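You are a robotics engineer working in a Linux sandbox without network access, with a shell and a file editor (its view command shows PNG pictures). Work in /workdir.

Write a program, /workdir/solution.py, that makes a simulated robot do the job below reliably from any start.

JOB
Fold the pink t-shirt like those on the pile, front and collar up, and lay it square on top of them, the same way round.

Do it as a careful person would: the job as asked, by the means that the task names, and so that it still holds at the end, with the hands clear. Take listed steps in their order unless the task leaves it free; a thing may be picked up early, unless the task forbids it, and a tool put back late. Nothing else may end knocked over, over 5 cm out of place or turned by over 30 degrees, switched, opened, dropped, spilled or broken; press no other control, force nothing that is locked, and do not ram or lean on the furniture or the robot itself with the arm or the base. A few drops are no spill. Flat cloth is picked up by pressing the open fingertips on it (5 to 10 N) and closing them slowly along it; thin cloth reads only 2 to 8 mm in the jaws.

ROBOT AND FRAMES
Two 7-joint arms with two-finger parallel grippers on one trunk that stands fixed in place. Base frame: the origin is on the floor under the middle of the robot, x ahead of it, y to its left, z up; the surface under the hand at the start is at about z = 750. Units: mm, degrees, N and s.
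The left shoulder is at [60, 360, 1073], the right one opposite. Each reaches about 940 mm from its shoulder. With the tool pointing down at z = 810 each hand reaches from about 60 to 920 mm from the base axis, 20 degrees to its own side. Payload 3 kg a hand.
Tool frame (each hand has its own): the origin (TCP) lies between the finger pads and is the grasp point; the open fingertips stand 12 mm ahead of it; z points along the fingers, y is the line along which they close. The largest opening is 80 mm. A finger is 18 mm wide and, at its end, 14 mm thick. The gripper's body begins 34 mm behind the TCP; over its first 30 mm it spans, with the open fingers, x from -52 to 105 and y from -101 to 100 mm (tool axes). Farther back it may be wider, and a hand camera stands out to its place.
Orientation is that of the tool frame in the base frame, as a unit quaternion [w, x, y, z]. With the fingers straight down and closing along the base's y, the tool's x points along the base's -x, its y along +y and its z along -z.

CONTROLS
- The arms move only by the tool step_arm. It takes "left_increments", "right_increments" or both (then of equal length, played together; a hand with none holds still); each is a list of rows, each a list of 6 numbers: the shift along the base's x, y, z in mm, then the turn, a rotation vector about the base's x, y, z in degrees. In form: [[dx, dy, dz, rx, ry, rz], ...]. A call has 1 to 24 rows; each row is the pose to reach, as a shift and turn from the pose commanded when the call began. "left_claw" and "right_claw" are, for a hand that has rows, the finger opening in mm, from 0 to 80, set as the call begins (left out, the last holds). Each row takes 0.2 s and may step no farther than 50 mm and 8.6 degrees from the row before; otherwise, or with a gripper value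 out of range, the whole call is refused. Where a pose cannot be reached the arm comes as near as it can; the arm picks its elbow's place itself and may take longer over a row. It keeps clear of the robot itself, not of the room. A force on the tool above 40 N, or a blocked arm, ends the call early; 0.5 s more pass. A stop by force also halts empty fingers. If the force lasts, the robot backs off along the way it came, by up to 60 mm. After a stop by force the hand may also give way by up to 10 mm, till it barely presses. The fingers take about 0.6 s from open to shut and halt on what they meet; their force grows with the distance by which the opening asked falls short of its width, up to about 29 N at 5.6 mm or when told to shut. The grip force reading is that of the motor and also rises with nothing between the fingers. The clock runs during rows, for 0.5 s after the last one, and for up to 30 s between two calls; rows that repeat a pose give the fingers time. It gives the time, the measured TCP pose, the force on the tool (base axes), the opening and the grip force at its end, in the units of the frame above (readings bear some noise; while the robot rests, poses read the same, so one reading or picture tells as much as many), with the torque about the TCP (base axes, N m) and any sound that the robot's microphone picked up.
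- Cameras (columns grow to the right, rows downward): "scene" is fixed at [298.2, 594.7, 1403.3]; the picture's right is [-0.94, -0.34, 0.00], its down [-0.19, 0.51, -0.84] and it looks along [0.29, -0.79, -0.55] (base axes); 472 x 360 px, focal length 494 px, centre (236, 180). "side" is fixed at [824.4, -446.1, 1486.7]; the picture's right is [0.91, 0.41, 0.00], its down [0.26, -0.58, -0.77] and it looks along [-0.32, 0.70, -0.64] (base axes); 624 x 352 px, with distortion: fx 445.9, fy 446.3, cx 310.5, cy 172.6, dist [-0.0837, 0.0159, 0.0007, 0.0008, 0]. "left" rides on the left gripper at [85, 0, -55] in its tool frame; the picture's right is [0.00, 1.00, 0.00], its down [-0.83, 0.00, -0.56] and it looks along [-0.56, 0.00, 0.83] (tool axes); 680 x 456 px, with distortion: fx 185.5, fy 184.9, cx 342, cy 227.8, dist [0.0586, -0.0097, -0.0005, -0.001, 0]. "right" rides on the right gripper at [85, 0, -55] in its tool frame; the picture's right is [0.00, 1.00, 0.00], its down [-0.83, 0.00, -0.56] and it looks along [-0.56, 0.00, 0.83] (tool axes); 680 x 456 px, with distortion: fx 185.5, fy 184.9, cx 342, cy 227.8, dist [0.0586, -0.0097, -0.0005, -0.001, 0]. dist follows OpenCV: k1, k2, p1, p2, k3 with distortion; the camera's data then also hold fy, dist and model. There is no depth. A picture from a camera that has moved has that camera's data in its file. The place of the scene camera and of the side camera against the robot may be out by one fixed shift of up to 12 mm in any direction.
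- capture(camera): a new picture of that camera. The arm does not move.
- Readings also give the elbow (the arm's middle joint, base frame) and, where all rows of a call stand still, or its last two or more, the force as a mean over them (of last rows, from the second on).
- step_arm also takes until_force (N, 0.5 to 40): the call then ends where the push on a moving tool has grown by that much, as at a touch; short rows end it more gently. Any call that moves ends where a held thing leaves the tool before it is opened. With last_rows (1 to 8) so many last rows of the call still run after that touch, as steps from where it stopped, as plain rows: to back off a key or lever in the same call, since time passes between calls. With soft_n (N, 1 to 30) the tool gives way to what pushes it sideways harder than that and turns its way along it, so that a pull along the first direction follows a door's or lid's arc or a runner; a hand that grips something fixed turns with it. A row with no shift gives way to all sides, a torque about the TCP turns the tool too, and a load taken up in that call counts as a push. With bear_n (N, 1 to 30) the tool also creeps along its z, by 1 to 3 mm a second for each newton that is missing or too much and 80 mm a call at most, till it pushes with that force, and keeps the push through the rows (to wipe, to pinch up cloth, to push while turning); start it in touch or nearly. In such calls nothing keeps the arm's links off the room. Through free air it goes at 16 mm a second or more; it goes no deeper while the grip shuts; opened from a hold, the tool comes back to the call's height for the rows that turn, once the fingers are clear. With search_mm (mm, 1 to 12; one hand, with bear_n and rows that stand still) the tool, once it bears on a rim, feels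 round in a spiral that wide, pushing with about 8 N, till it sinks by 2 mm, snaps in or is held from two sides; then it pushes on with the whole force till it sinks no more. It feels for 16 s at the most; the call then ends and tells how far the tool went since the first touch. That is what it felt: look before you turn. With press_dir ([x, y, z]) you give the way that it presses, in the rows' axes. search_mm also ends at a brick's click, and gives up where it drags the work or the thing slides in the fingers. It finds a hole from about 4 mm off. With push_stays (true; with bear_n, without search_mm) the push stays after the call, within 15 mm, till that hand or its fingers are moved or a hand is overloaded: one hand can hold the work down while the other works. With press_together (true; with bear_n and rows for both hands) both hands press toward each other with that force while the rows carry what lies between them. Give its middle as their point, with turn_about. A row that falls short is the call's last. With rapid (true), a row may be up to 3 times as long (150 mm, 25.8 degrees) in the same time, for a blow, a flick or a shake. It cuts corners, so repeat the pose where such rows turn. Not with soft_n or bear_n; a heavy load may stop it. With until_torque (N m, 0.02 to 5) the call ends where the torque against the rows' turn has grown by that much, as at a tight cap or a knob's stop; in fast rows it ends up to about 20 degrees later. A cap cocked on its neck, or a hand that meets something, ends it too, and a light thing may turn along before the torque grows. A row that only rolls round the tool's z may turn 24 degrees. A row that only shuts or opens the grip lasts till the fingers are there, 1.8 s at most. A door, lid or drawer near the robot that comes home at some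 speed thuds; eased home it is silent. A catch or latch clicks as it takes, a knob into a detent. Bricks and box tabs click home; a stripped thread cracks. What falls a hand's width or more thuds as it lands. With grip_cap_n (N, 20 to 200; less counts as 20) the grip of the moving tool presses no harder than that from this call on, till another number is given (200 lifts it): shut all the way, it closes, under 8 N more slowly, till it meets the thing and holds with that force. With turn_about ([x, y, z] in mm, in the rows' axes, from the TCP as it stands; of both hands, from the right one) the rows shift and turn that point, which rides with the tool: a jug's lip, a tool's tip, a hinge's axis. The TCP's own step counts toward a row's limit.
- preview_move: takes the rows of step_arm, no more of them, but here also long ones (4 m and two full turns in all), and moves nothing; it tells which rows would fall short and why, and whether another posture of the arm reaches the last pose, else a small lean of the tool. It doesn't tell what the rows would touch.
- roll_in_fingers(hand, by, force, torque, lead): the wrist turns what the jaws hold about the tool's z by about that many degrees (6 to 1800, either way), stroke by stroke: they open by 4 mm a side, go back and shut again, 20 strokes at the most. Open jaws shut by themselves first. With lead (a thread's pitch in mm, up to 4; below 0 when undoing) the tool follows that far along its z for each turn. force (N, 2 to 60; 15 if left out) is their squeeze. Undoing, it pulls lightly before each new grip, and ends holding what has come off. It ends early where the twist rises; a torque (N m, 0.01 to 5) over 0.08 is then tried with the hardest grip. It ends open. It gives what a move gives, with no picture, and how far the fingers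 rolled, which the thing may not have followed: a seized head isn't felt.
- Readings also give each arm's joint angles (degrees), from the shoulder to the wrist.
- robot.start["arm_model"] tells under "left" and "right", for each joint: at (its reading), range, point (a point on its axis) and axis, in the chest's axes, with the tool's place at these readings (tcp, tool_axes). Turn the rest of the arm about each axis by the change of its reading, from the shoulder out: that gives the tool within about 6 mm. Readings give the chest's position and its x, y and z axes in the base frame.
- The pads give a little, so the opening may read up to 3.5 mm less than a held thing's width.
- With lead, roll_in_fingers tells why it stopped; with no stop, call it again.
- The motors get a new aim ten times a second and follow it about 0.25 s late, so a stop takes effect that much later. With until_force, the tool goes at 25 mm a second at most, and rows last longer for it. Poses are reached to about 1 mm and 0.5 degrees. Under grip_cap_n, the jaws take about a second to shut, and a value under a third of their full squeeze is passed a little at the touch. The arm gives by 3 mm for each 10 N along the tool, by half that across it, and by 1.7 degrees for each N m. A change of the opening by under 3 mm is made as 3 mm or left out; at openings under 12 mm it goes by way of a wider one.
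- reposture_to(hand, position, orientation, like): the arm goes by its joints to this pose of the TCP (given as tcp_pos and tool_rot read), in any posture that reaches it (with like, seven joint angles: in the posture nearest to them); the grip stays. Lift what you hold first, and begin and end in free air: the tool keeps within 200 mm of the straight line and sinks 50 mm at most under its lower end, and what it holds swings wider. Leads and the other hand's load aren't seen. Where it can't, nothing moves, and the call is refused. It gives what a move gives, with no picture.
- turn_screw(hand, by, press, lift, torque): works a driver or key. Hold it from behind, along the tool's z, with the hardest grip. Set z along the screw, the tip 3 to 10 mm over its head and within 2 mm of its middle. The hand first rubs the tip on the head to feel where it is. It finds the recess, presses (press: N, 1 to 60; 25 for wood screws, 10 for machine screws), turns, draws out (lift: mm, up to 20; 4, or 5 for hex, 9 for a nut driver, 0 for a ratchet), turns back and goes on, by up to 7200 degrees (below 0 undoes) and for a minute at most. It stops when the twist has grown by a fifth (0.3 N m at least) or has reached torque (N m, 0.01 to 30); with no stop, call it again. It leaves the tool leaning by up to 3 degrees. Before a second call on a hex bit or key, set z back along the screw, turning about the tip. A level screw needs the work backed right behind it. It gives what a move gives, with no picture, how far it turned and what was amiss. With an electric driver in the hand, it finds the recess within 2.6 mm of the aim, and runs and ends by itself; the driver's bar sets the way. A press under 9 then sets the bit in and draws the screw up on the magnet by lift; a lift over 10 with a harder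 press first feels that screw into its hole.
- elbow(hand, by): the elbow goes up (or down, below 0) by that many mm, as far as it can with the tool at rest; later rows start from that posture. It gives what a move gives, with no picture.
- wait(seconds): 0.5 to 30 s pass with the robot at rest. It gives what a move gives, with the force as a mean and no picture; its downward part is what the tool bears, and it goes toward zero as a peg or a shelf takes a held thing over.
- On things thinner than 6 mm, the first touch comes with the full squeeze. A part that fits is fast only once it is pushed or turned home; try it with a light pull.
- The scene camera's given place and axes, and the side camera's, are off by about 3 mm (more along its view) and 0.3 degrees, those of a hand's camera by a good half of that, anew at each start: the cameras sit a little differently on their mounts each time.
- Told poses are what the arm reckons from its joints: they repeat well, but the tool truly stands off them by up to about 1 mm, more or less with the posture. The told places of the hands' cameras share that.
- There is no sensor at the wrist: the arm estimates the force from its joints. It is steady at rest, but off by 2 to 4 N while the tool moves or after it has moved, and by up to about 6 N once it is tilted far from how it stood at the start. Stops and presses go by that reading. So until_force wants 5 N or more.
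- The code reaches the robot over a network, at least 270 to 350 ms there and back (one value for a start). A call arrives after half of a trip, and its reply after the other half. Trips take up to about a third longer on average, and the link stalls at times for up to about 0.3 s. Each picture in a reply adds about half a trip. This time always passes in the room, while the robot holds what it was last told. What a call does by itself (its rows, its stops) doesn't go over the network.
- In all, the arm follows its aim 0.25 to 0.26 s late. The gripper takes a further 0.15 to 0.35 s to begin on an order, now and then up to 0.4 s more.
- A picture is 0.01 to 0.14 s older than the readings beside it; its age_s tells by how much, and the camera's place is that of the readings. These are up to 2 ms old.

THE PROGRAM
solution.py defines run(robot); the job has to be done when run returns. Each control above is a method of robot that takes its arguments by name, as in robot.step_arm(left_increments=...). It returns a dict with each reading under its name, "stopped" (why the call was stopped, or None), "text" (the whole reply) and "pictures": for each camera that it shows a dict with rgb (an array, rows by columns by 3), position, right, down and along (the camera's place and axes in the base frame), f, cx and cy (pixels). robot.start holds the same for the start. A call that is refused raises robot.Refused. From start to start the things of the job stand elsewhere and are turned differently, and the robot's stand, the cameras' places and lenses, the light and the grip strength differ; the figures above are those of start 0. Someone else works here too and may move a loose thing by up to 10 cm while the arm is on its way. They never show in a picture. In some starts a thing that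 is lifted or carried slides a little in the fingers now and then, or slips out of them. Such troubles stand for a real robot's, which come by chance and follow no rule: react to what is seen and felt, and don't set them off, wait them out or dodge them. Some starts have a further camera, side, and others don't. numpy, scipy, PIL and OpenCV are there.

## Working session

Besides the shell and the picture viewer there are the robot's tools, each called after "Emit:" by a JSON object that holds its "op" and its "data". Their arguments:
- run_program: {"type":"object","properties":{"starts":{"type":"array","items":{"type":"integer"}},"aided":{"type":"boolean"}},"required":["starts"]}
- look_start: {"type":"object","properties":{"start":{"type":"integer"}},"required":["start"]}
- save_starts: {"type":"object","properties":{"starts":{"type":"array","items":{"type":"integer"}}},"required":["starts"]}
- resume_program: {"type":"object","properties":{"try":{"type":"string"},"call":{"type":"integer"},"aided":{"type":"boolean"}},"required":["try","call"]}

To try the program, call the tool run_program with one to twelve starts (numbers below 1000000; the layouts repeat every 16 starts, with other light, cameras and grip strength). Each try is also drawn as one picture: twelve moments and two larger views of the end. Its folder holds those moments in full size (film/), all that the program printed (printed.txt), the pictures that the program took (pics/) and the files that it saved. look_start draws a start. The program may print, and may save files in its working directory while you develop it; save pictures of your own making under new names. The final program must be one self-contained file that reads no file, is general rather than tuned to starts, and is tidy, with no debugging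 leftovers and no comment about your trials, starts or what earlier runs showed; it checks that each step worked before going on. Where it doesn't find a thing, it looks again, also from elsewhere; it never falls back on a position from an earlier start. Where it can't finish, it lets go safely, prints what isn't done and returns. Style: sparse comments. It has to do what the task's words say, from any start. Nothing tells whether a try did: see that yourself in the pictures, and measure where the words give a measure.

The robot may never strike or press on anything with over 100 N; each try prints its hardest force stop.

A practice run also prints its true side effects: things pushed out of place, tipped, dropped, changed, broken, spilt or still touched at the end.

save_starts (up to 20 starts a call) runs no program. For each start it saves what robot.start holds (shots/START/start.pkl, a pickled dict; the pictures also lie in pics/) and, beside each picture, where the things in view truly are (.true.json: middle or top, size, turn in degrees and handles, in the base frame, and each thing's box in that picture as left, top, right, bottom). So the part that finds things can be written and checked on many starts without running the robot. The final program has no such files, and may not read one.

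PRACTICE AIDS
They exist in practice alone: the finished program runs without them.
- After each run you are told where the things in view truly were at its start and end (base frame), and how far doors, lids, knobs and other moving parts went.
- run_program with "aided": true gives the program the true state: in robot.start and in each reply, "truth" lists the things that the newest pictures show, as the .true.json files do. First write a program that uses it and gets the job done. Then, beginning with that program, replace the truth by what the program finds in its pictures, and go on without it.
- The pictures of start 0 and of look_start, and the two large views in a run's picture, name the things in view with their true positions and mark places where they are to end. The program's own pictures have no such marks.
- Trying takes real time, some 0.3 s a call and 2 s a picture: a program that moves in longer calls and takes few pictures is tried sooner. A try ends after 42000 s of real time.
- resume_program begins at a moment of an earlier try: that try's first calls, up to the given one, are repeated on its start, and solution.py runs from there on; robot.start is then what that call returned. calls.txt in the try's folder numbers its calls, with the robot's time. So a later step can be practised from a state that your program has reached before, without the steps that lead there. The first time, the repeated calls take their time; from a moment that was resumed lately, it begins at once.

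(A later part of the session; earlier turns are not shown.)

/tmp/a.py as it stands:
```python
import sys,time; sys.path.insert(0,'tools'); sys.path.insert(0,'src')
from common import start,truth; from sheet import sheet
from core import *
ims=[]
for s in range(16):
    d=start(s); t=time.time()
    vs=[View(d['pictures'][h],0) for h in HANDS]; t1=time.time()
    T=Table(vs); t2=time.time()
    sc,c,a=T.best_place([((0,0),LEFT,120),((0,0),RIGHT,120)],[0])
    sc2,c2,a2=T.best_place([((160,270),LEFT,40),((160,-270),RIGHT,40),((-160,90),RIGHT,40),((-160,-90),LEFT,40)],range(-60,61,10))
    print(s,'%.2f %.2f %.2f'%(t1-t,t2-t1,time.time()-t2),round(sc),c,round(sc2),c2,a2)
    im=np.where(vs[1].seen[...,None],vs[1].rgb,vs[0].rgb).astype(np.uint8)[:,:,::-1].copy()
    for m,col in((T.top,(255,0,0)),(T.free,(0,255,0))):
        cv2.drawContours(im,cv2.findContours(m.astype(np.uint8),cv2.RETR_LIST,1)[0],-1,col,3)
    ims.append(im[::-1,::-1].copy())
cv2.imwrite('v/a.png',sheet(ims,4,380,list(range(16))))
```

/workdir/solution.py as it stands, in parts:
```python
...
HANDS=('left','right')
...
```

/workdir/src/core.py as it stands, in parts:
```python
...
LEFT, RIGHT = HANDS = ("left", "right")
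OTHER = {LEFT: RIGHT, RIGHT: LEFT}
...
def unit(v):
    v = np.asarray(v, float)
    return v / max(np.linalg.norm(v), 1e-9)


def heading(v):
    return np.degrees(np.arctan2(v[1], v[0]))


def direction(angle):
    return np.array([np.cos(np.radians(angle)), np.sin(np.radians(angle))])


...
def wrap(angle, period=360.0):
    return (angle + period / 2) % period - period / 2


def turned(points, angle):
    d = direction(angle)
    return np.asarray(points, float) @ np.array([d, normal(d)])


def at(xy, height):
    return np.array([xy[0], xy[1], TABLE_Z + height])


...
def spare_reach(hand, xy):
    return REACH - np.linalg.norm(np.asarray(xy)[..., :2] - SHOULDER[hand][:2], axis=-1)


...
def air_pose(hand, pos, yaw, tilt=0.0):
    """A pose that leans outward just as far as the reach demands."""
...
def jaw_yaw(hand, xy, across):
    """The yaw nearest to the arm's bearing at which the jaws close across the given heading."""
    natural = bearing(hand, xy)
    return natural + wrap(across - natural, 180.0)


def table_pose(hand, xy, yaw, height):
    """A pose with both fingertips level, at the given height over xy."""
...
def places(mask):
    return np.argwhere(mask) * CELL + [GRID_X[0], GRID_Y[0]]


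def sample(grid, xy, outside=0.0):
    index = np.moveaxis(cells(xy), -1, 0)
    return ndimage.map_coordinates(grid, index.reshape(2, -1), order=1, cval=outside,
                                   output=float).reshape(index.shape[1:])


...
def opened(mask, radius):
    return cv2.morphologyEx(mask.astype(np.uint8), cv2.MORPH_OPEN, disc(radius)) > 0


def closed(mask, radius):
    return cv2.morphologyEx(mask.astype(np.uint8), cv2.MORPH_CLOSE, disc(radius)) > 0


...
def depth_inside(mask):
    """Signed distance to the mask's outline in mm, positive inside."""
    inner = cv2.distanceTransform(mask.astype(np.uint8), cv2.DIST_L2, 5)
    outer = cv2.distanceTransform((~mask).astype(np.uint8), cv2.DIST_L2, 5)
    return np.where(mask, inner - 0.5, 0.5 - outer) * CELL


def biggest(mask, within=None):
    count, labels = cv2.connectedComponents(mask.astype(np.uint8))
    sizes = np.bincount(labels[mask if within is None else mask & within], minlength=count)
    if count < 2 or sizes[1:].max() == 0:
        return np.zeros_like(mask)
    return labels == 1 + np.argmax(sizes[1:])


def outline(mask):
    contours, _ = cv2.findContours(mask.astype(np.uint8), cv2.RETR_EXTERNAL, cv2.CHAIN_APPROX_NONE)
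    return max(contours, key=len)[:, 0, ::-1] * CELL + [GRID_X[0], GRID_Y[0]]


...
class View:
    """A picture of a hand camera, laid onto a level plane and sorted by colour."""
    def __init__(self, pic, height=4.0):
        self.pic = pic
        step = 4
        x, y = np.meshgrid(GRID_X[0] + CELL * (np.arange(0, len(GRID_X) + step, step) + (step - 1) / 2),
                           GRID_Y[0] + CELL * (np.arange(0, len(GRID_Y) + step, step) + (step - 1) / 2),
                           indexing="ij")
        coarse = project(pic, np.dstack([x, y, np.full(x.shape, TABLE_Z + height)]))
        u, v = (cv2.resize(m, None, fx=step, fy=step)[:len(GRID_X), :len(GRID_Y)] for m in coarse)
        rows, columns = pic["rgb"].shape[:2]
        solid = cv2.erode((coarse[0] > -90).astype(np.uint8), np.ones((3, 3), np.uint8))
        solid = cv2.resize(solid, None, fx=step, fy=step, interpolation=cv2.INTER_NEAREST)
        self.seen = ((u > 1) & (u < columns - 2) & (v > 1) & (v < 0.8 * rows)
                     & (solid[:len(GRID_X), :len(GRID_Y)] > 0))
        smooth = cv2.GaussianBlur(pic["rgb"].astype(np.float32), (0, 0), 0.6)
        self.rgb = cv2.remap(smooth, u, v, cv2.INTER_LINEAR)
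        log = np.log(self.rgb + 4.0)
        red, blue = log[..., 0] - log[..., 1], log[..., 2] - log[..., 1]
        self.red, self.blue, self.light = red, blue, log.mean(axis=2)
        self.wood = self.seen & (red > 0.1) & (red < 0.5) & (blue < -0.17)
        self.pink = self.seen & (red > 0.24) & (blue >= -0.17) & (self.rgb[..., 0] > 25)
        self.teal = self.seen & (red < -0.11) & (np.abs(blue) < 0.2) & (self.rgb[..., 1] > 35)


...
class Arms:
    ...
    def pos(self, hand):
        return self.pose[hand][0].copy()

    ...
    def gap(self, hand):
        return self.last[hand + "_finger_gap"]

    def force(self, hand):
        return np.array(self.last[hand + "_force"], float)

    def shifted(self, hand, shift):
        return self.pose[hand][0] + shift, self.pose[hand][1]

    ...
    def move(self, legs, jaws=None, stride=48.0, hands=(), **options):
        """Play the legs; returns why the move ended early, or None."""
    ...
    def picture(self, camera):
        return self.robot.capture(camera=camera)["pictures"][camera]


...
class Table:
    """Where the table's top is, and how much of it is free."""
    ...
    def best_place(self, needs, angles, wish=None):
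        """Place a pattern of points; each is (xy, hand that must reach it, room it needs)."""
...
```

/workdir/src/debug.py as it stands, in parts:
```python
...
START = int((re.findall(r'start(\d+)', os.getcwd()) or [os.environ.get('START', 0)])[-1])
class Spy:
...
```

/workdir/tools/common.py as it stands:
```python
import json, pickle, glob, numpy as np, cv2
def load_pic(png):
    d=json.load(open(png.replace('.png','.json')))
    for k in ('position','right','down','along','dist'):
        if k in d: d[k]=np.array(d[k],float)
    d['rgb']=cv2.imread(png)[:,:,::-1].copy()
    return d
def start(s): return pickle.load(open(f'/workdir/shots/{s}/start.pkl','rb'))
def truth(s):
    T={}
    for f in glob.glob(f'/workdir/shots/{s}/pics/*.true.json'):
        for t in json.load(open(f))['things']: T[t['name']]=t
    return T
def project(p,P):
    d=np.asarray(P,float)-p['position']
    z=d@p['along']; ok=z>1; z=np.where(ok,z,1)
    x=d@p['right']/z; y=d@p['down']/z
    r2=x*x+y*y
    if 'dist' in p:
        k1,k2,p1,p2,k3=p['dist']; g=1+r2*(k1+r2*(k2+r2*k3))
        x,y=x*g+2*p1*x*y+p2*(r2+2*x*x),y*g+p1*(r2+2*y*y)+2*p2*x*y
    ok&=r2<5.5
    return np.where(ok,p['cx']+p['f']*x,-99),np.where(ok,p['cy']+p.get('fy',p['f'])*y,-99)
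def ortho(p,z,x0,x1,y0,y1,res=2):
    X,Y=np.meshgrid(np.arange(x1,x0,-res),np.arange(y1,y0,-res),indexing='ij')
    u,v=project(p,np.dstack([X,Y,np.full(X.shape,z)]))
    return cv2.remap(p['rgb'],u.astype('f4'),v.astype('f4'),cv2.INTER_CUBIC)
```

View /workdir/v/a.png

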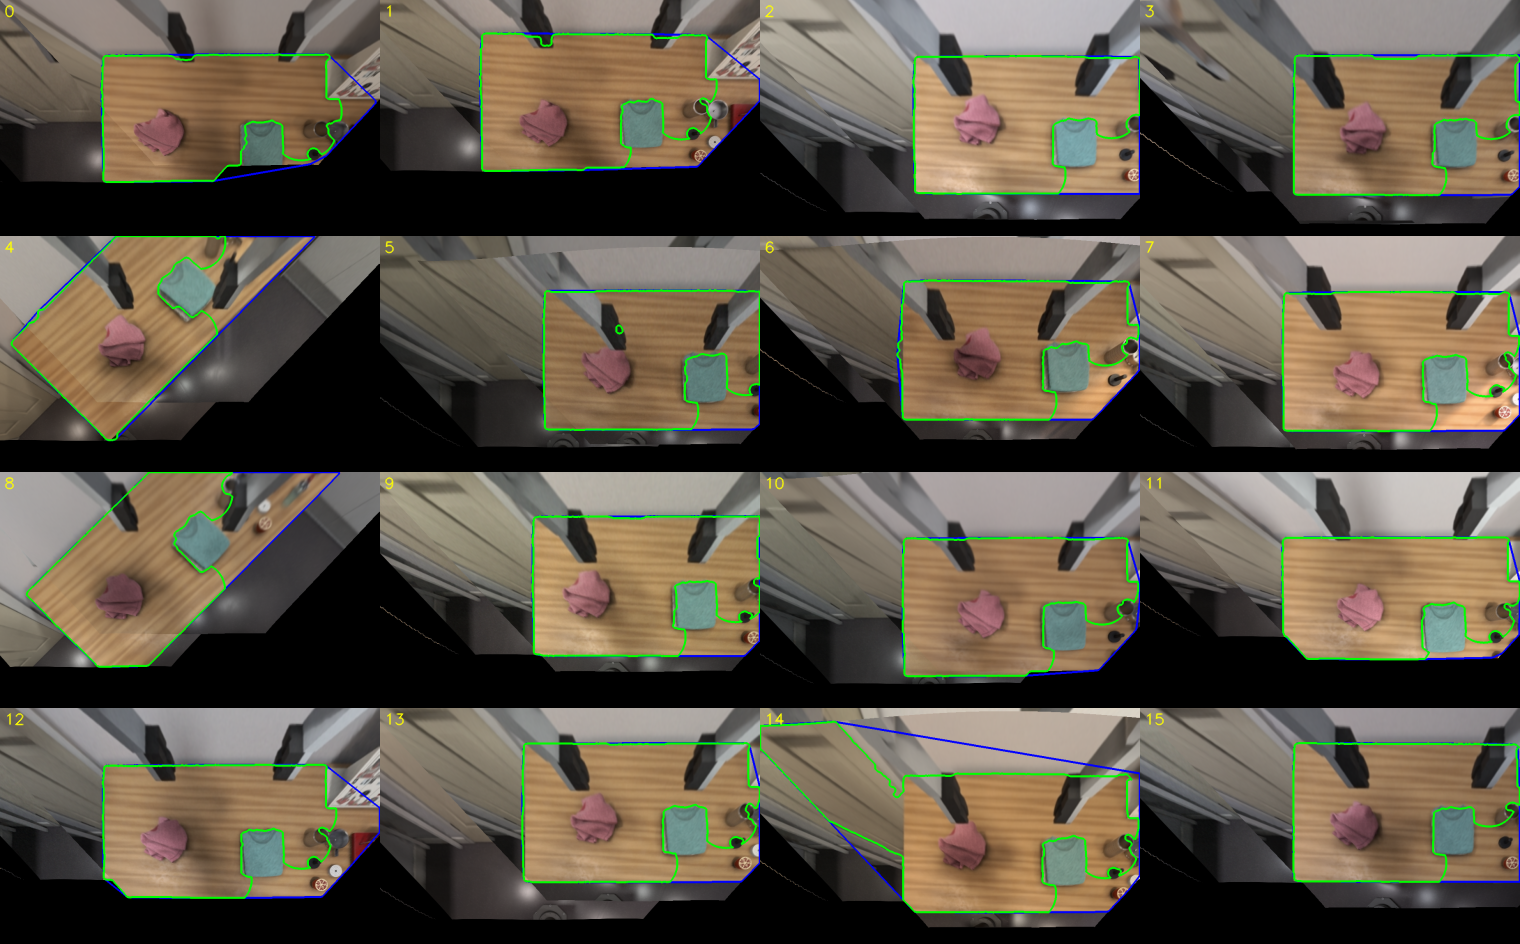

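```bash
cd /workdir; python3 - <<'EOF'
s=open('src/core.py').read()
s=s.replace('''        self.red, self.blue, self.light = red, blue, log.mean(axis=2)
        self.wood = self.seen & (red > 0.1) & (red < 0.5) & (blue < -0.17)
''','''        woody = self.seen & (red > 0.16) & (red < 0.42) & (blue < -0.24)
        if woody.sum() > 2000:
            red, blue = red + 0.25 - np.median(red[woody]), blue - 0.36 - np.median(blue[woody])
        self.red, self.blue, self.light = red, blue, log.mean(axis=2)
        self.wood = self.seen & (red > 0.15) & (red < 0.5) & (blue < -0.17)
''')
open('src/core.py','w').write(s)
EOF
python3 /tmp/a.py | tail -3
cat > src/e2.py <<'EOF'

def find_shirt(views, table):
    pink = np.any([v.pink for v in views], axis=0) & ~np.any([v.wood for v in views], axis=0)
    return biggest(closed(opened(pink, 3), 4), table.free)

def tip_grasp(mask, tip, inset=17):
    pts = places(mask)
    near = pts[np.linalg.norm(pts - tip, axis=1) < 45]
    inward = unit(near.mean(axis=0) - tip) if len(near) > 10 else unit(pts.mean(axis=0) - tip)
    return tip + inset * inward, heading(inward)

def look_pose(hand, centre, height=450):
    return air_pose(hand, at(centre, height), 0.0, -12.0)

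def pinch(arms, grasps, height=10.0, opening=42, mode='bear', first=None):
    yaw = {h: jaw_yaw(h, xy, a) for h, (xy, a) in grasps.items()}
    def leg(z): return {h: table_pose(h, grasps[h][0], yaw[h], z) for h in grasps}
    why = arms.move([{**leg(100), **(first or {})}, (leg(height + 22), 70), (leg(height), 22)], {h: opening for h in grasps}, 130)
    if why: print('WHY', why)
    if mode == 'bear':
        arms.move([2], {h: 0 for h in grasps}, bear_n=7)
    else:
        for k in range(3):
            f = {h: arms.force(h)[2] for h in grasps}
            if min(f.values()) > 3.5: break
            arms.move([{h: arms.shifted(h, [0, 0, -5.0 if f[h] < 3.5 else 0]) for h in grasps}])
        arms.move([{h: arms.shifted(h, [0, 0, np.clip((arms.force(h)[2] - 8) / 4, -1.5, 4)]) for h in grasps}, 3], {h: 0 for h in grasps})
    return all(arms.gap(h) > 0.6 for h in grasps)

def run(robot):
    robot = Spy(robot); arms = Arms(robot)
    mode = ('bear', 'pos')[(START // 16) % 2]
    hold = ('SH', 'SS', 'HH')[(START // 32) % 3]
    print(START, mode, hold, time.ctime())
    views = [View(robot.start['pictures'][h], 0) for h in HANDS]
    table = Table(views)
    heap = find_shirt([View(robot.start['pictures'][h], 25) for h in HANDS], table)
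    _, spot, _ = table.best_place([((0, 0), LEFT, 120), ((0, 0), RIGHT, 120)], [0])
    side = {LEFT: 1, RIGHT: -1}
    centre = places(heap).mean(axis=0)
    holder = max(HANDS, key=lambda h: spare_reach(h, centre))
    pts = places(depth_inside(heap) > 35)
    p = pts[np.argmax((pts - centre) @ [0, side[holder]])]
    def aside(h): return air_pose(h, at(spot + [-40, side[h] * 330], 330), 0.0, -12.0)
    pinch(arms, {holder: (p, 0.0)}, 22, 50, 'bear', {OTHER[holder]: aside(OTHER[holder])})
    for cycle in range(2):
        taker = OTHER[holder]; s = side[holder]
        length = (430, 560)[cycle]
        yaw = np.clip(wrap(arms.yaw(holder)), -60, 60)
        top = air_pose(holder, at(spot + [0, s * 10], length + 30), yaw)
        low = air_pose(holder, at(spot + [0, s * 20], length - 90), yaw)
        end = air_pose(holder, at(spot + [-20, s * (length - 110)], 190), yaw)
        arms.move([2 if cycle else 0, ({holder: arms.shifted(holder, [0, 0, 120]), taker: arms.shifted(taker, [0, -s * 30, 40])}, 70), {holder: top, taker: aside(taker)}, 3, ({holder: low}, 60), ({holder: end, taker: air_pose(taker, at(spot + [30, -s * 50], 290), 0.0, -12.0)}, 70)], {taker: 60}, 110)
        v = View(arms.picture(taker), 5)
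        mask = find_shirt([v], table)
        pts = places(mask & (table.room > 0))
        tip = pts[np.argmax(np.linalg.norm(pts - arms.pos(holder)[:2], axis=1))]
        g = tip_grasp(mask, tip)
        print('tip', tip, g)
        if not pinch(arms, {taker: g}, 8, 42, mode):
            arms.move([{taker: arms.shifted(taker, [0, 0, 10])}], {taker: 42})
            pinch(arms, {taker: (g[0] + 8 * direction(g[1]), g[1])}, 8, 42, 'bear')
        span = np.linalg.norm(arms.pos(LEFT) - arms.pos(RIGHT)); print('span', span)
        if cycle == 0: holder = taker

    def two(c, angle, half, z, fwd=0.0):
        return {h: air_pose(h, at(c + turned((fwd, side[h] * half), angle), z), angle) for h in HANDS}
    def stretch(c, angle, half, z, fwd):
        arms.move([(two(c, angle, half + 70, z, fwd), 5)], until_force=5.5)
        half = np.linalg.norm(arms.pos(LEFT) - arms.pos(RIGHT)) / 2
        print('stretched', 2 * half)
        return half
    _, c, angle = table.best_place([((160, 270), LEFT, 40), ((160, -270), RIGHT, 40), ((-160, 90), RIGHT, 40), ((-160, -90), LEFT, 40)], range(-60, 61, 10))
    up = two(c, angle, span / 2 - 20, 200, -100)
    arms.move([(up, 70), (two(c, angle, span / 2, 430, -140), 70)], stride=70)
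    half = stretch(c, angle, span / 2, 430, -140) - 8
    arms.picture('scene'); arms.picture('side')
    arms.move([two(c, angle, half, 340, -140), two(c, angle, half, 40, 160), two(c, angle, half - 6, 22, 160)], stride=55)
    def release(c):
        arms.move([3, ({h: arms.shifted(h, [0, 0, 90]) for h in HANDS}, 45), {h: look_pose(h, c + [20, side[h] * 170]) for h in HANDS}], {h: 50 for h in HANDS}, 130)
        views = [View(arms.picture(h)) for h in HANDS]
        return find_shirt(views, table)
    mask = release(c)
    for rep in range(2):
        own = np.array(robot.shirt['own_corners'], float)[:, :2]
        edge = outline(mask)
        off = [np.linalg.norm(edge - p, axis=1).min() for p in own]; print('off edge', np.round(off))
        pairs = {'SH': [(0, 2), (1, 3)], 'SS': [(2, 3)], 'HH': [(0, 1)]}
        options = []
        for kind in pairs:
            for a, b in pairs[kind]:
                for l, r in ((a, b), (b, a)):
                    m = min(spare_reach(LEFT, own[l]) + 50, spare_reach(RIGHT, own[r]) + 50, own[l][1] - own[r][1] + 120, np.linalg.norm(own[l] - own[r]) - 230, sample(table.room, own[l]), sample(table.room, own[r]))
                    options.append((min(m, 0) * 10 + 0.05 * (own[l][1] - own[r][1]) - max(off[a], off[b]) + 40 * (kind == (hold if rep == 0 else 'SH')), kind, l, r))
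        _, kind, l, r = max(options); print('take', kind, l, r)
        pinch(arms, {LEFT: tip_grasp(mask, own[l]), RIGHT: tip_grasp(mask, own[r])}, 8, 42, mode)
        half = {'SH': 170, 'SS': 210, 'HH': 110}[kind]
        _, c, angle = table.best_place([((200, 200), LEFT, 20), ((200, -200), RIGHT, 20), ((-150, 200), LEFT, 30), ((-150, -220), RIGHT, 30)], range(-30, 31, 10))
        arms.move([({h: arms.shifted(h, [0, 0, 100]) for h in HANDS}, 60), (two(c, angle, half, 530, -220), 80)], stride=80)
        half = stretch(c, angle, half, 530, -220) - (8 if kind != 'SH' else 18)
        arms.picture('scene'); arms.picture('side')
        arms.move([two(c, angle, half, 450, -220), two(c, angle, half, 40, 200), two(c, angle, half - 4, 20, 205)], stride=55)
        mask = release(c)
        if robot.t > 72: break
    print(time.ctime())
EOF
cat src/core.py src/debug.py src/e2.py > solution.py; START=0 python3 tools/dry.py 0 | cut -c1-150 | grep -v cap | tail -42
```

```text
13 0.17 0.31 0.05 52 [634. -84.] -8 [ 646. -192.] 0
14 0.10 0.25 0.05 60 [ 526. -120.] 28 [ 562. -216.] 0
15 0.12 0.34 0.08 46 [ 622. -120.] -17 [ 634. -228.] 0
0 bear SH Thu Dec 31 03:22:54 2026
#1 pinch:382 t=1.9 (+1.9, 5 rows, real 0) l [598,112,784] f[0,0,0] g50.0 | r [594,-330,1080] f[0,0,0] g80.0 
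#2 pinch:385 t=3.1 (+1.2, 2 rows, real 0) l [598,112,784] f[0,0,0] g3.0 
#3 run:417 t=7.2 (+4.1, 16 rows, real 0) l [614,320,940] f[0,0,0] g3.0 | r [664,-50,1040] f[0,0,0] g60.0 
tip [594. -50.] (array([596.34214607, -33.16211558]), np.float64(82.08098296880318))
#5 pinch:382 t=9.9 (+2.8, 7 rows, real 0) r [596,-33,770] f[0,0,0] g42.0 
#6 pinch:385 t=11.2 (+1.2, 2 rows, real 0) r [596,-33,770] f[0,0,0] g3.0 
span 392.34586742494616
#7 run:417 t=16.6 (+5.5, 23 rows, real 0) l [664,50,1040] f[0,0,0] g60.0 | r [614,-450,940] f[0,0,0] g3.0 
tip [562. 158.] (array([565.15063354, 141.29450664]), np.float64(-79.3195465356295))
#9 pinch:382 t=19.4 (+2.8, 7 rows, real 0) l [565,141,770] f[0,0,0] g42.0 
#10 pinch:385 t=20.6 (+1.2, 2 rows, real 0) l [565,141,770] f[0,0,0] g3.0 
span 617.1834850270957
#11 run:439 t=23.1 (+2.4, 8 rows, real 0) l [506,261,1180] f[0,0,0] g3.0 | r [506,-357,1180] f[0,0,0] g3.0 
#12 stretch:433 t=26.7 (+3.7, 14 rows, real 0) l [506,331,1180] f[0,0,0] g3.0 | r [506,-427,1180] f[0,0,0] g3.0 
stretched 757.1834850270957
#15 run:442 t=30.8 (+4.1, 11 rows, real 0) l [806,317,772] f[0,0,0] g3.0 | r [806,-413,772] f[0,0,0] g3.0 
#16 release:444 t=33.4 (+2.7, 9 rows, real 0) l [666,122,1200] f[0,0,0] g50.0 | r [666,-218,1200] f[0,0,0] g50.0 
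off edge [42. 65. 19.  4.]
take SS 3 2
#19 pinch:382 t=36.9 (+3.5, 8 rows, real 0) l [574,143,770] f[0,0,0] g42.0 | r [622,-9,770] f[0,0,0] g42.0 
#20 pinch:385 t=38.1 (+1.2, 2 rows, real 0) l [574,143,770] f[0,0,0] g3.0 | r [622,-9,770] f[0,0,0] g3.0 
#21 run:463 t=40.8 (+2.6, 9 rows, real 0) l [378,270,1280] f[0,0,0] g3.0 | r [378,-150,1280] f[0,0,0] g3.0 
#22 stretch:433 t=44.4 (+3.6, 14 rows, real 0) l [378,340,1280] f[0,0,0] g3.0 | r [378,-220,1280] f[0,0,0] g3.0 
stretched 560.0
#25 run:466 t=49.1 (+4.6, 14 rows, real 0) l [803,328,770] f[0,0,0] g3.0 | r [803,-208,770] f[0,0,0] g3.0 
#26 release:444 t=51.7 (+2.6, 9 rows, real 0) l [618,230,1200] f[0,0,0] g50.0 | r [618,-110,1200] f[0,0,0] g50.0 
off edge [42. 65. 19.  4.]
take SS 3 2
#29 pinch:382 t=55.2 (+3.5, 8 rows, real 0) l [574,143,770] f[0,0,0] g42.0 | r [622,-9,770] f[0,0,0] g42.0 
#30 pinch:385 t=56.4 (+1.2, 2 rows, real 0) l [574,143,770] f[0,0,0] g3.0 | r [622,-9,770] f[0,0,0] g3.0 
#31 run:463 t=59.1 (+2.6, 9 rows, real 0) l [378,270,1280] f[0,0,0] g3.0 | r [378,-150,1280] f[0,0,0] g3.0 
#32 stretch:433 t=62.7 (+3.6, 14 rows, real 0) l [378,340,1280] f[0,0,0] g3.0 | r [378,-220,1280] f[0,0,0] g3.0 
stretched 560.0
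#35 run:466 t=67.4 (+4.7, 14 rows, real 0) l [803,328,770] f[0,0,0] g3.0 | r [803,-208,770] f[0,0,0] g3.0 
#36 release:444 t=70.0 (+2.7, 9 rows, real 0) l [618,230,1200] f[0,0,0] g50.0 | r [618,-110,1200] f[0,0,0] g50.0 
Thu Dec 31 03:22:55 2026
```

```bash
cd /workdir; python3 - <<'EOF'
s=open('src/e2.py').read()
s=s.replace('''        yaw = np.clip(wrap(arms.yaw(holder)), -60, 60)
''','''        yaw = np.clip(wrap(arms.yaw(holder)), -60, 60)
        _, spot, _ = table.best_place([((0, 0), taker, 120), ((0, s * 30), holder, 120), ((0, s * 200), None, 60), ((0, s * (length - 110)), holder, None)], [0])
''').replace("(length - 110)], 190)","(length - 130)], 220)")
open('src/e2.py','w').write(s)
EOF
cat src/core.py src/debug.py src/e2.py > solution.py; for s in 8 15 5; do START=$((s+16)) python3 tools/dry.py $s | cut -c1-150 | grep -E 'run:4[12]|Error'; done
```

```text
#3 run:418 t=7.2 (+4.2, 17 rows, real 0) l [578,444,970] f[0,0,0] g3.0 | r [628,94,1040] f[0,0,0] g60.0 
#10 run:418 t=20.0 (+5.2, 22 rows, real 0) l [628,254,1040] f[0,0,0] g60.0 | r [578,-226,970] f[0,0,0] g3.0 
#3 run:418 t=7.3 (+4.2, 17 rows, real 0) l [652,-58,1040] f[0,0,0] g60.0 | r [602,-408,970] f[0,0,0] g3.0 
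#10 run:418 t=20.2 (+5.2, 22 rows, real 0) l [578,214,970] f[0,0,0] g3.0 | r [628,-266,1040] f[0,0,0] g60.0 
#3 run:418 t=7.3 (+4.2, 17 rows, real 0) l [568,-130,1040] f[0,0,0] g60.0 | r [518,-480,970] f[0,0,0] g3.0 
#10 run:418 t=20.2 (+5.2, 22 rows, real 0) l [494,154,970] f[0,0,0] g3.0 | r [544,-326,1040] f[0,0,0] g60.0 
```

Emit:
{"op": "run_program", "data": {"starts": [0,28,7,26,33,62,43,70,92,8,31,53], "aided": true}}

```text
start 0: the program ran to its end; ended at 75 s after 31 calls; force stops 1, the hardest at 47 N; side effects: none; picture: runs/005_start0/film.png
truly, at the start (base frame, mm): pink t-shirt middle [602.0, 41.0, 772.0], its own corners (two of the hem, then the upper outer ends) [[549.0, 24.0, 753.0], [607.0, 46.0, 752.0], [627.0, -25.0, 751.0], [574.0, 160.0, 751.0]], the middle of its top edge [652.0, 69.0, 752.0], 22% lying open; folded teal t-shirt middle [540.0, -415.0, 781.0], turned -89.0 degrees; folded cream t-shirt middle [550.0, -411.0, 760.0], turned -91.0 degrees; perforated press basket middle [605.0, -660.0, 775.0], turned -90.0 degrees; light switch rocker middle [986.0, 200.0, 1193.0], turned to 7.0 degrees (shut -7.0, open 7.0)
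truly, at the end (base frame, mm): pink t-shirt middle [716.0, 205.0, 766.0], its own corners (two of the hem, then the upper outer ends) [[748.0, 161.0, 758.0], [705.0, 155.0, 752.0], [640.0, 229.0, 751.0], [622.0, 110.0, 759.0]], the middle of its top edge [582.0, 218.0, 761.0], 28% lying open; light switch rocker middle [986.0, 200.0, 1193.0], turned to 7.0 degrees (shut -7.0, open 7.0)
truly, parts that move: light switch rocker turns from -7 (shut) to 7 (open) degrees: 7 at the start, 7 to 7 on the way, 7 at the end; door lever turns from 0 (shut) to 40 (open) degrees: -0 at the start, -0 to -0 on the way, -0 at the end
1,7] g7.4 
span 341.42063499443015
#14 run:440 t=37.1 (+4.6, 10 rows, real 173) l [506,123,1177] f[-2,1,0] g6.7 | r [507,-219,1180] f[0,1,0] g0.0 
#15 stretch:434 t=41.8 (+4.7, 15 rows, real 103) l [506,193,1178] f[-1,1,0] g6.7 | r [507,-289,1180] f[1,0,0] g0.0 
stretched 481.4206349944302
#16 cap scene [[564,155,1063],[575,153,992],[596,237,871],[465,157,944]] neck [520.0, 208.0, 892.0] open 0.12 top 1184.0
#17 cap side [[563,156,1063],[574,155,991],[593,240,870],[463,157,944]] neck [517.0, 210.0, 892.0] open 0.12 top 1184.0
#18 run:443 t=46.4 (+4.6, 11 rows, real 90) l [807,179,776] f[-2,1,12] g6.7 | r [806,-274,772] f[1,-1,0] g0.0 
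#19 release:445 t=50.4 (+4.0, 8 rows, real 86) l [666,122,1196] f[-1,-1,-1] g49.9 | r [667,-219,1198] f[1,-1,-1] g49.9 
#20 cap left [[749,170,760],[710,161,751],[640,229,751],[630,109,760]] neck [582.0, 217.0, 761.0] open 0.28 top 802.0
#21 cap right [[749,170,760],[710,161,751],[640,229,751],[630,109,760]] neck [582.0, 217.0, 761.0] open 0.28 top 802.0
off edge [21. 23. 43.  1.]
take SH 2 0
#22 pinch:382 t=55.1 (+4.7, 7 rows, real 7) l [656,248,898] f[0,1,1] g41.9 | r [743,126,903] f[-1,1,-1] g41.9 stopped in row 5 (left hand): the force on the tool passed its limit at 47 N (the readings
WHY stopped in row 5 (left hand): the force on the tool passed its limit at 47 N (the readings are from after the stop) (hand on the other arm); the commanded pose is now the measured one
#23 pinch:385 t=56.8 (+1.7, 2 rows, real 3) l [656,249,895] f[1,0,0] g0.0 | r [745,123,900] f[0,-1,1] g0.0 
#24 run:464 t=60.4 (+3.6, 9 rows, real 6) l [379,230,1280] f[0,0,0] g0.0 | r [378,-110,1280] f[0,-1,2] g0.0 
#25 stretch:434 t=64.9 (+4.5, 14 rows, real 7) l [378,299,1280] f[1,0,1] g0.0 | r [378,-180,1280] f[0,1,0] g0.0 
stretched 480.0
#26 cap scene [[749,170,760],[710,161,751],[640,229,751],[630,109,760]] neck [582.0, 217.0, 761.0] open 0.28 top 802.0
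#27 cap side [[749,170,760],[710,161,751],[640,229,751],[630,109,760]] neck [582.0, 217.0, 761.0] open 0.28 top 802.0
#28 run:467 t=70.1 (+5.2, 14 rows, real 13) l [802,278,770] f[-1,0,-1] g0.0 | r [803,-159,770] f[1,-1,1] g0.0 
#29 release:445 t=73.4 (+3.3, 9 rows, real 35) l [618,230,1199] f[0,0,-1] g49.6 | r [619,-111,1199] f[1,0,0] g49.9 
#30 cap left [[748,161,758],[705,155,752],[640,229,751],[622,110,759]] neck [582.0, 218.0, 761.0] open 0.28 top 803.0
#31 cap right [[748,161,758],[705,155,752],[640,229,751],[622,110,759]] neck [582.0, 218.0, 761.0] open 0.28 top 803.0
Thu Dec 31 03:46:08 2026

start 28: the program ran to its end; ended at 82 s after 38 calls; force stops 3, the hardest at 56 N; side effects: none; picture: runs/005_start28/film.png
truly, at the start (base frame, mm): pink t-shirt middle [607.0, 29.0, 772.0], its own corners (two of the hem, then the upper outer ends) [[558.0, 4.0, 753.0], [611.0, 35.0, 752.0], [643.0, -31.0, 751.0], [558.0, 142.0, 752.0]], the middle of its top edge [651.0, 66.0, 752.0], 22% lying open; folded teal t-shirt middle [540.0, -414.0, 781.0], turned -89.0 degrees; folded cream t-shirt middle [550.0, -410.0, 760.0], turned -91.0 degrees; light switch rocker middle [985.0, 200.0, 1193.0], turned to 7.0 degrees (shut -7.0, open 7.0)
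truly, at the end (base frame, mm): pink t-shirt middle [701.0, 144.0, 766.0], its own corners (two of the hem, then the upper outer ends) [[689.0, 83.0, 752.0], [653.0, 155.0, 755.0], [574.0, 145.0, 751.0], [613.0, 53.0, 757.0]], the middle of its top edge [586.0, 204.0, 771.0], 27% lying open; light switch rocker middle [985.0, 200.0, 1193.0], turned to 7.0 degrees (shut -7.0, open 7.0)
truly, parts that move: light switch rocker turns from -7 (shut) to 7 (open) degrees: 7 at the start, 7 to 7 on the way, 7 at the end
ne [[492,113,1037],[528,156,976],[570,144,879],[474,132,927]] neck [493.0, 203.0, 919.0] open 0.12 top 1187.0
#21 cap side [[492,115,1036],[528,159,976],[571,149,879],[473,136,926]] neck [493.0, 208.0, 920.0] open 0.12 top 1187.0
#22 run:443 t=50.5 (+4.1, 11 rows, real 70) l [781,148,776] f[-1,2,7] g4.8 | r [781,-266,773] f[0,1,0] g0.0 
#23 release:445 t=59.0 (+8.5, 8 rows, real 130) l [641,112,1199] f[0,0,-1] g50.4 | r [642,-230,1200] f[-1,2,0] g50.1 
#24 cap left [[697,98,752],[654,162,755],[577,139,752],[633,52,757]] neck [577.0, 193.0, 771.0] open 0.26 top 805.0
#25 cap right [[697,98,752],[654,162,755],[577,139,752],[633,52,757]] neck [577.0, 193.0, 771.0] open 0.26 top 805.0
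off edge [ 8. 66.  3.  1.]
take SH 2 0
#26 pinch:382 t=61.9 (+2.9, 7 rows, real 3) l [613,133,1007] f[1,-1,0] g42.4 | r [673,-34,1008] f[0,3,2] g42.1 stopped in row 5 (right hand): the force on the tool passed its limit at 50 N (the reading
WHY stopped in row 5 (right hand): the force on the tool passed its limit at 50 N (the readings are from after the stop); the commanded pose is now the measured one
#27 pinch:390 t=63.0 (+1.1, 1 rows, real 1) l [613,134,1000] f[-1,0,-1] g42.4 | r [674,-34,1001] f[1,1,-1] g42.1 
#28 pinch:390 t=64.0 (+1.0, 1 rows, real 1) l [612,134,995] f[-1,0,0] g42.4 | r [674,-34,996] f[0,1,-1] g42.1 
#29 pinch:390 t=65.0 (+1.0, 1 rows, real 1) l [613,133,990] f[0,0,-1] g42.4 | r [674,-34,992] f[-1,2,0] g42.1 
#30 pinch:391 t=66.7 (+1.7, 4 rows, real 2) l [613,133,989] f[0,-1,-1] g0.0 | r [674,-34,990] f[-1,3,-1] g0.0 
#31 run:464 t=69.0 (+2.3, 7 rows, real 3) l [355,172,1276] f[0,0,-1] g0.0 | r [355,-170,1278] f[1,1,-1] g0.0 
#32 stretch:434 t=72.6 (+3.6, 14 rows, real 4) l [354,241,1277] f[2,-2,0] g0.0 | r [355,-240,1278] f[1,3,0] g0.0 
stretched 480.0
#33 cap scene [[697,98,752],[654,162,755],[577,139,752],[633,52,757]] neck [577.0, 193.0, 771.0] open 0.26 top 805.0
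#34 cap side [[697,98,752],[654,162,755],[577,139,752],[633,52,757]] neck [577.0, 193.0, 771.0] open 0.26 top 805.0
#35 run:467 t=77.3 (+4.7, 14 rows, real 14) l [779,220,768] f[0,2,2] g0.0 | r [780,-217,769] f[1,2,-1] g0.0 
#36 release:445 t=80.6 (+3.3, 9 rows, real 75) l [595,171,1197] f[1,1,-2] g49.7 | r [596,-171,1198] f[1,1,-2] g50.5 
#37 cap left [[689,83,752],[653,155,755],[574,145,751],[613,53,757]] neck [586.0, 204.0, 771.0] open 0.27 top 805.0
#38 cap right [[689,83,752],[653,155,755],[574,145,751],[613,53,757]] neck [586.0, 204.0, 771.0] open 0.27 top 805.0
Thu Dec 31 03:48:27 2026

start 7: the program ran to its end; ended at 116 s after 45 calls; force stops 0; side effects: none; picture: runs/005_start7/film.png
truly, at the start (base frame, mm): pink t-shirt middle [570.0, -221.0, 772.0], its own corners (two of the hem, then the upper outer ends) [[520.0, -246.0, 753.0], [574.0, -215.0, 752.0], [605.0, -282.0, 751.0], [522.0, -108.0, 751.0]], the middle of its top edge [615.0, -184.0, 752.0], 22% lying open; folded teal t-shirt middle [540.0, -614.0, 781.0], turned -89.0 degrees; folded cream t-shirt middle [550.0, -610.0, 760.0], turned -91.0 degrees
truly, at the end (base frame, mm): pink t-shirt middle [596.0, -444.0, 768.0], its own corners (two of the hem, then the upper outer ends) [[459.0, -489.0, 752.0], [537.0, -506.0, 777.0], [725.0, -473.0, 768.0], [526.0, -427.0, 751.0]], the middle of its top edge [569.0, -506.0, 773.0], 28% lying open
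[2,0,-1] g0.0 | r [406,-494,1280] f[0,0,1] g0.0 
stretched 560.0
#26 cap scene [[459,-489,752],[537,-506,777],[725,-473,768],[526,-427,751]] neck [569.0, -506.0, 773.0] open 0.28 top 807.0
#27 cap side [[459,-489,752],[537,-506,777],[725,-473,768],[526,-427,751]] neck [569.0, -506.0, 773.0] open 0.28 top 807.0
#28 run:467 t=68.3 (+4.5, 14 rows, real 5) l [729,119,770] f[1,0,1] g0.0 | r [822,-409,770] f[0,0,1] g0.0 
#29 release:445 t=71.6 (+3.3, 9 rows, real 4) l [594,-10,1198] f[2,0,-1] g50.2 | r [594,-350,1199] f[0,1,0] g50.2 
#30 cap left [[459,-489,752],[537,-506,777],[725,-473,768],[526,-427,751]] neck [569.0, -506.0, 773.0] open 0.28 top 807.0
#31 cap right [[459,-489,752],[537,-506,777],[725,-473,768],[526,-427,751]] neck [569.0, -506.0, 773.0] open 0.28 top 807.0
off edge [ 9. 14. 30. 56.]
take SS 3 2
#32 pinch:382 t=75.5 (+3.9, 7 rows, real 5) l [537,-343,930] f[0,2,-1] g42.2 | r [715,-459,862] f[1,1,0] g42.2 
WHY fell short
#33 pinch:385 t=77.3 (+1.8, 2 rows, real 3) l [537,-343,924] f[1,0,1] g0.0 | r [715,-460,857] f[0,1,2] g0.0 
#34 run:464 t=78.6 (+1.3, 8 rows, real 3) l [536,-342,944] f[0,0,-1] g0.0 | r [715,-460,907] f[1,1,1] g0.0 
#35 stretch:434 t=84.2 (+5.6, 24 rows, real 9) l [488,-258,1014] f[0,-1,-1] g0.0 | r [650,-467,985] f[0,1,0] g0.0 
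#36 stretch:434 t=89.9 (+5.7, 24 rows, real 9) l [441,-174,1085] f[1,0,-2] g0.0 | r [585,-474,1064] f[1,1,1] g0.0 
#37 stretch:434 t=95.5 (+5.6, 24 rows, real 9) l [393,-90,1156] f[2,-2,-1] g0.0 | r [520,-481,1143] f[1,0,1] g0.0 
#38 stretch:434 t=101.1 (+5.6, 24 rows, real 8) l [344,-6,1227] f[2,0,-3] g0.0 | r [455,-489,1221] f[0,0,0] g0.0 
#39 stretch:434 t=105.6 (+4.5, 18 rows, real 6) l [309,57,1280] f[2,-2,-1] g0.0 | r [406,-494,1280] f[-1,1,2] g0.0 
stretched 560.0
#40 cap scene [[459,-489,752],[537,-506,777],[725,-473,768],[526,-427,751]] neck [569.0, -506.0, 773.0] open 0.28 top 807.0
#41 cap side [[459,-489,752],[537,-506,777],[725,-473,768],[526,-427,751]] neck [569.0, -506.0, 773.0] open 0.28 top 807.0
#42 run:467 t=110.5 (+4.9, 14 rows, real 5) l [730,120,770] f[0,-1,-1] g0.0 | r [823,-408,770] f[0,0,0] g0.0 
#43 release:445 t=114.5 (+4.0, 9 rows, real 5) l [596,-9,1199] f[1,-2,-1] g49.5 | r [596,-349,1199] f[0,0,2] g49.8 
#44 cap left [[459,-489,752],[537,-506,777],[725,-473,768],[526,-427,751]] neck [569.0, -506.0, 773.0] open 0.28 top 807.0
#45 cap right [[459,-489,752],[537,-506,777],[725,-473,768],[526,-427,751]] neck [569.0, -506.0, 773.0] open 0.28 top 807.0
Thu Dec 31 03:46:58 2026

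start 26: the program ran to its end; ended at 93 s after 43 calls; force stops 0; side effects: none; picture: runs/005_start26/film.png
truly, at the start (base frame, mm): pink t-shirt middle [550.0, -251.0, 772.0], its own corners (two of the hem, then the upper outer ends) [[496.0, -264.0, 753.0], [555.0, -246.0, 752.0], [570.0, -319.0, 751.0], [529.0, -130.0, 752.0]], the middle of its top edge [602.0, -226.0, 752.0], 22% lying open; folded teal t-shirt middle [490.0, -615.0, 781.0], turned -89.0 degrees; folded cream t-shirt middle [500.0, -611.0, 760.0], turned -91.0 degrees
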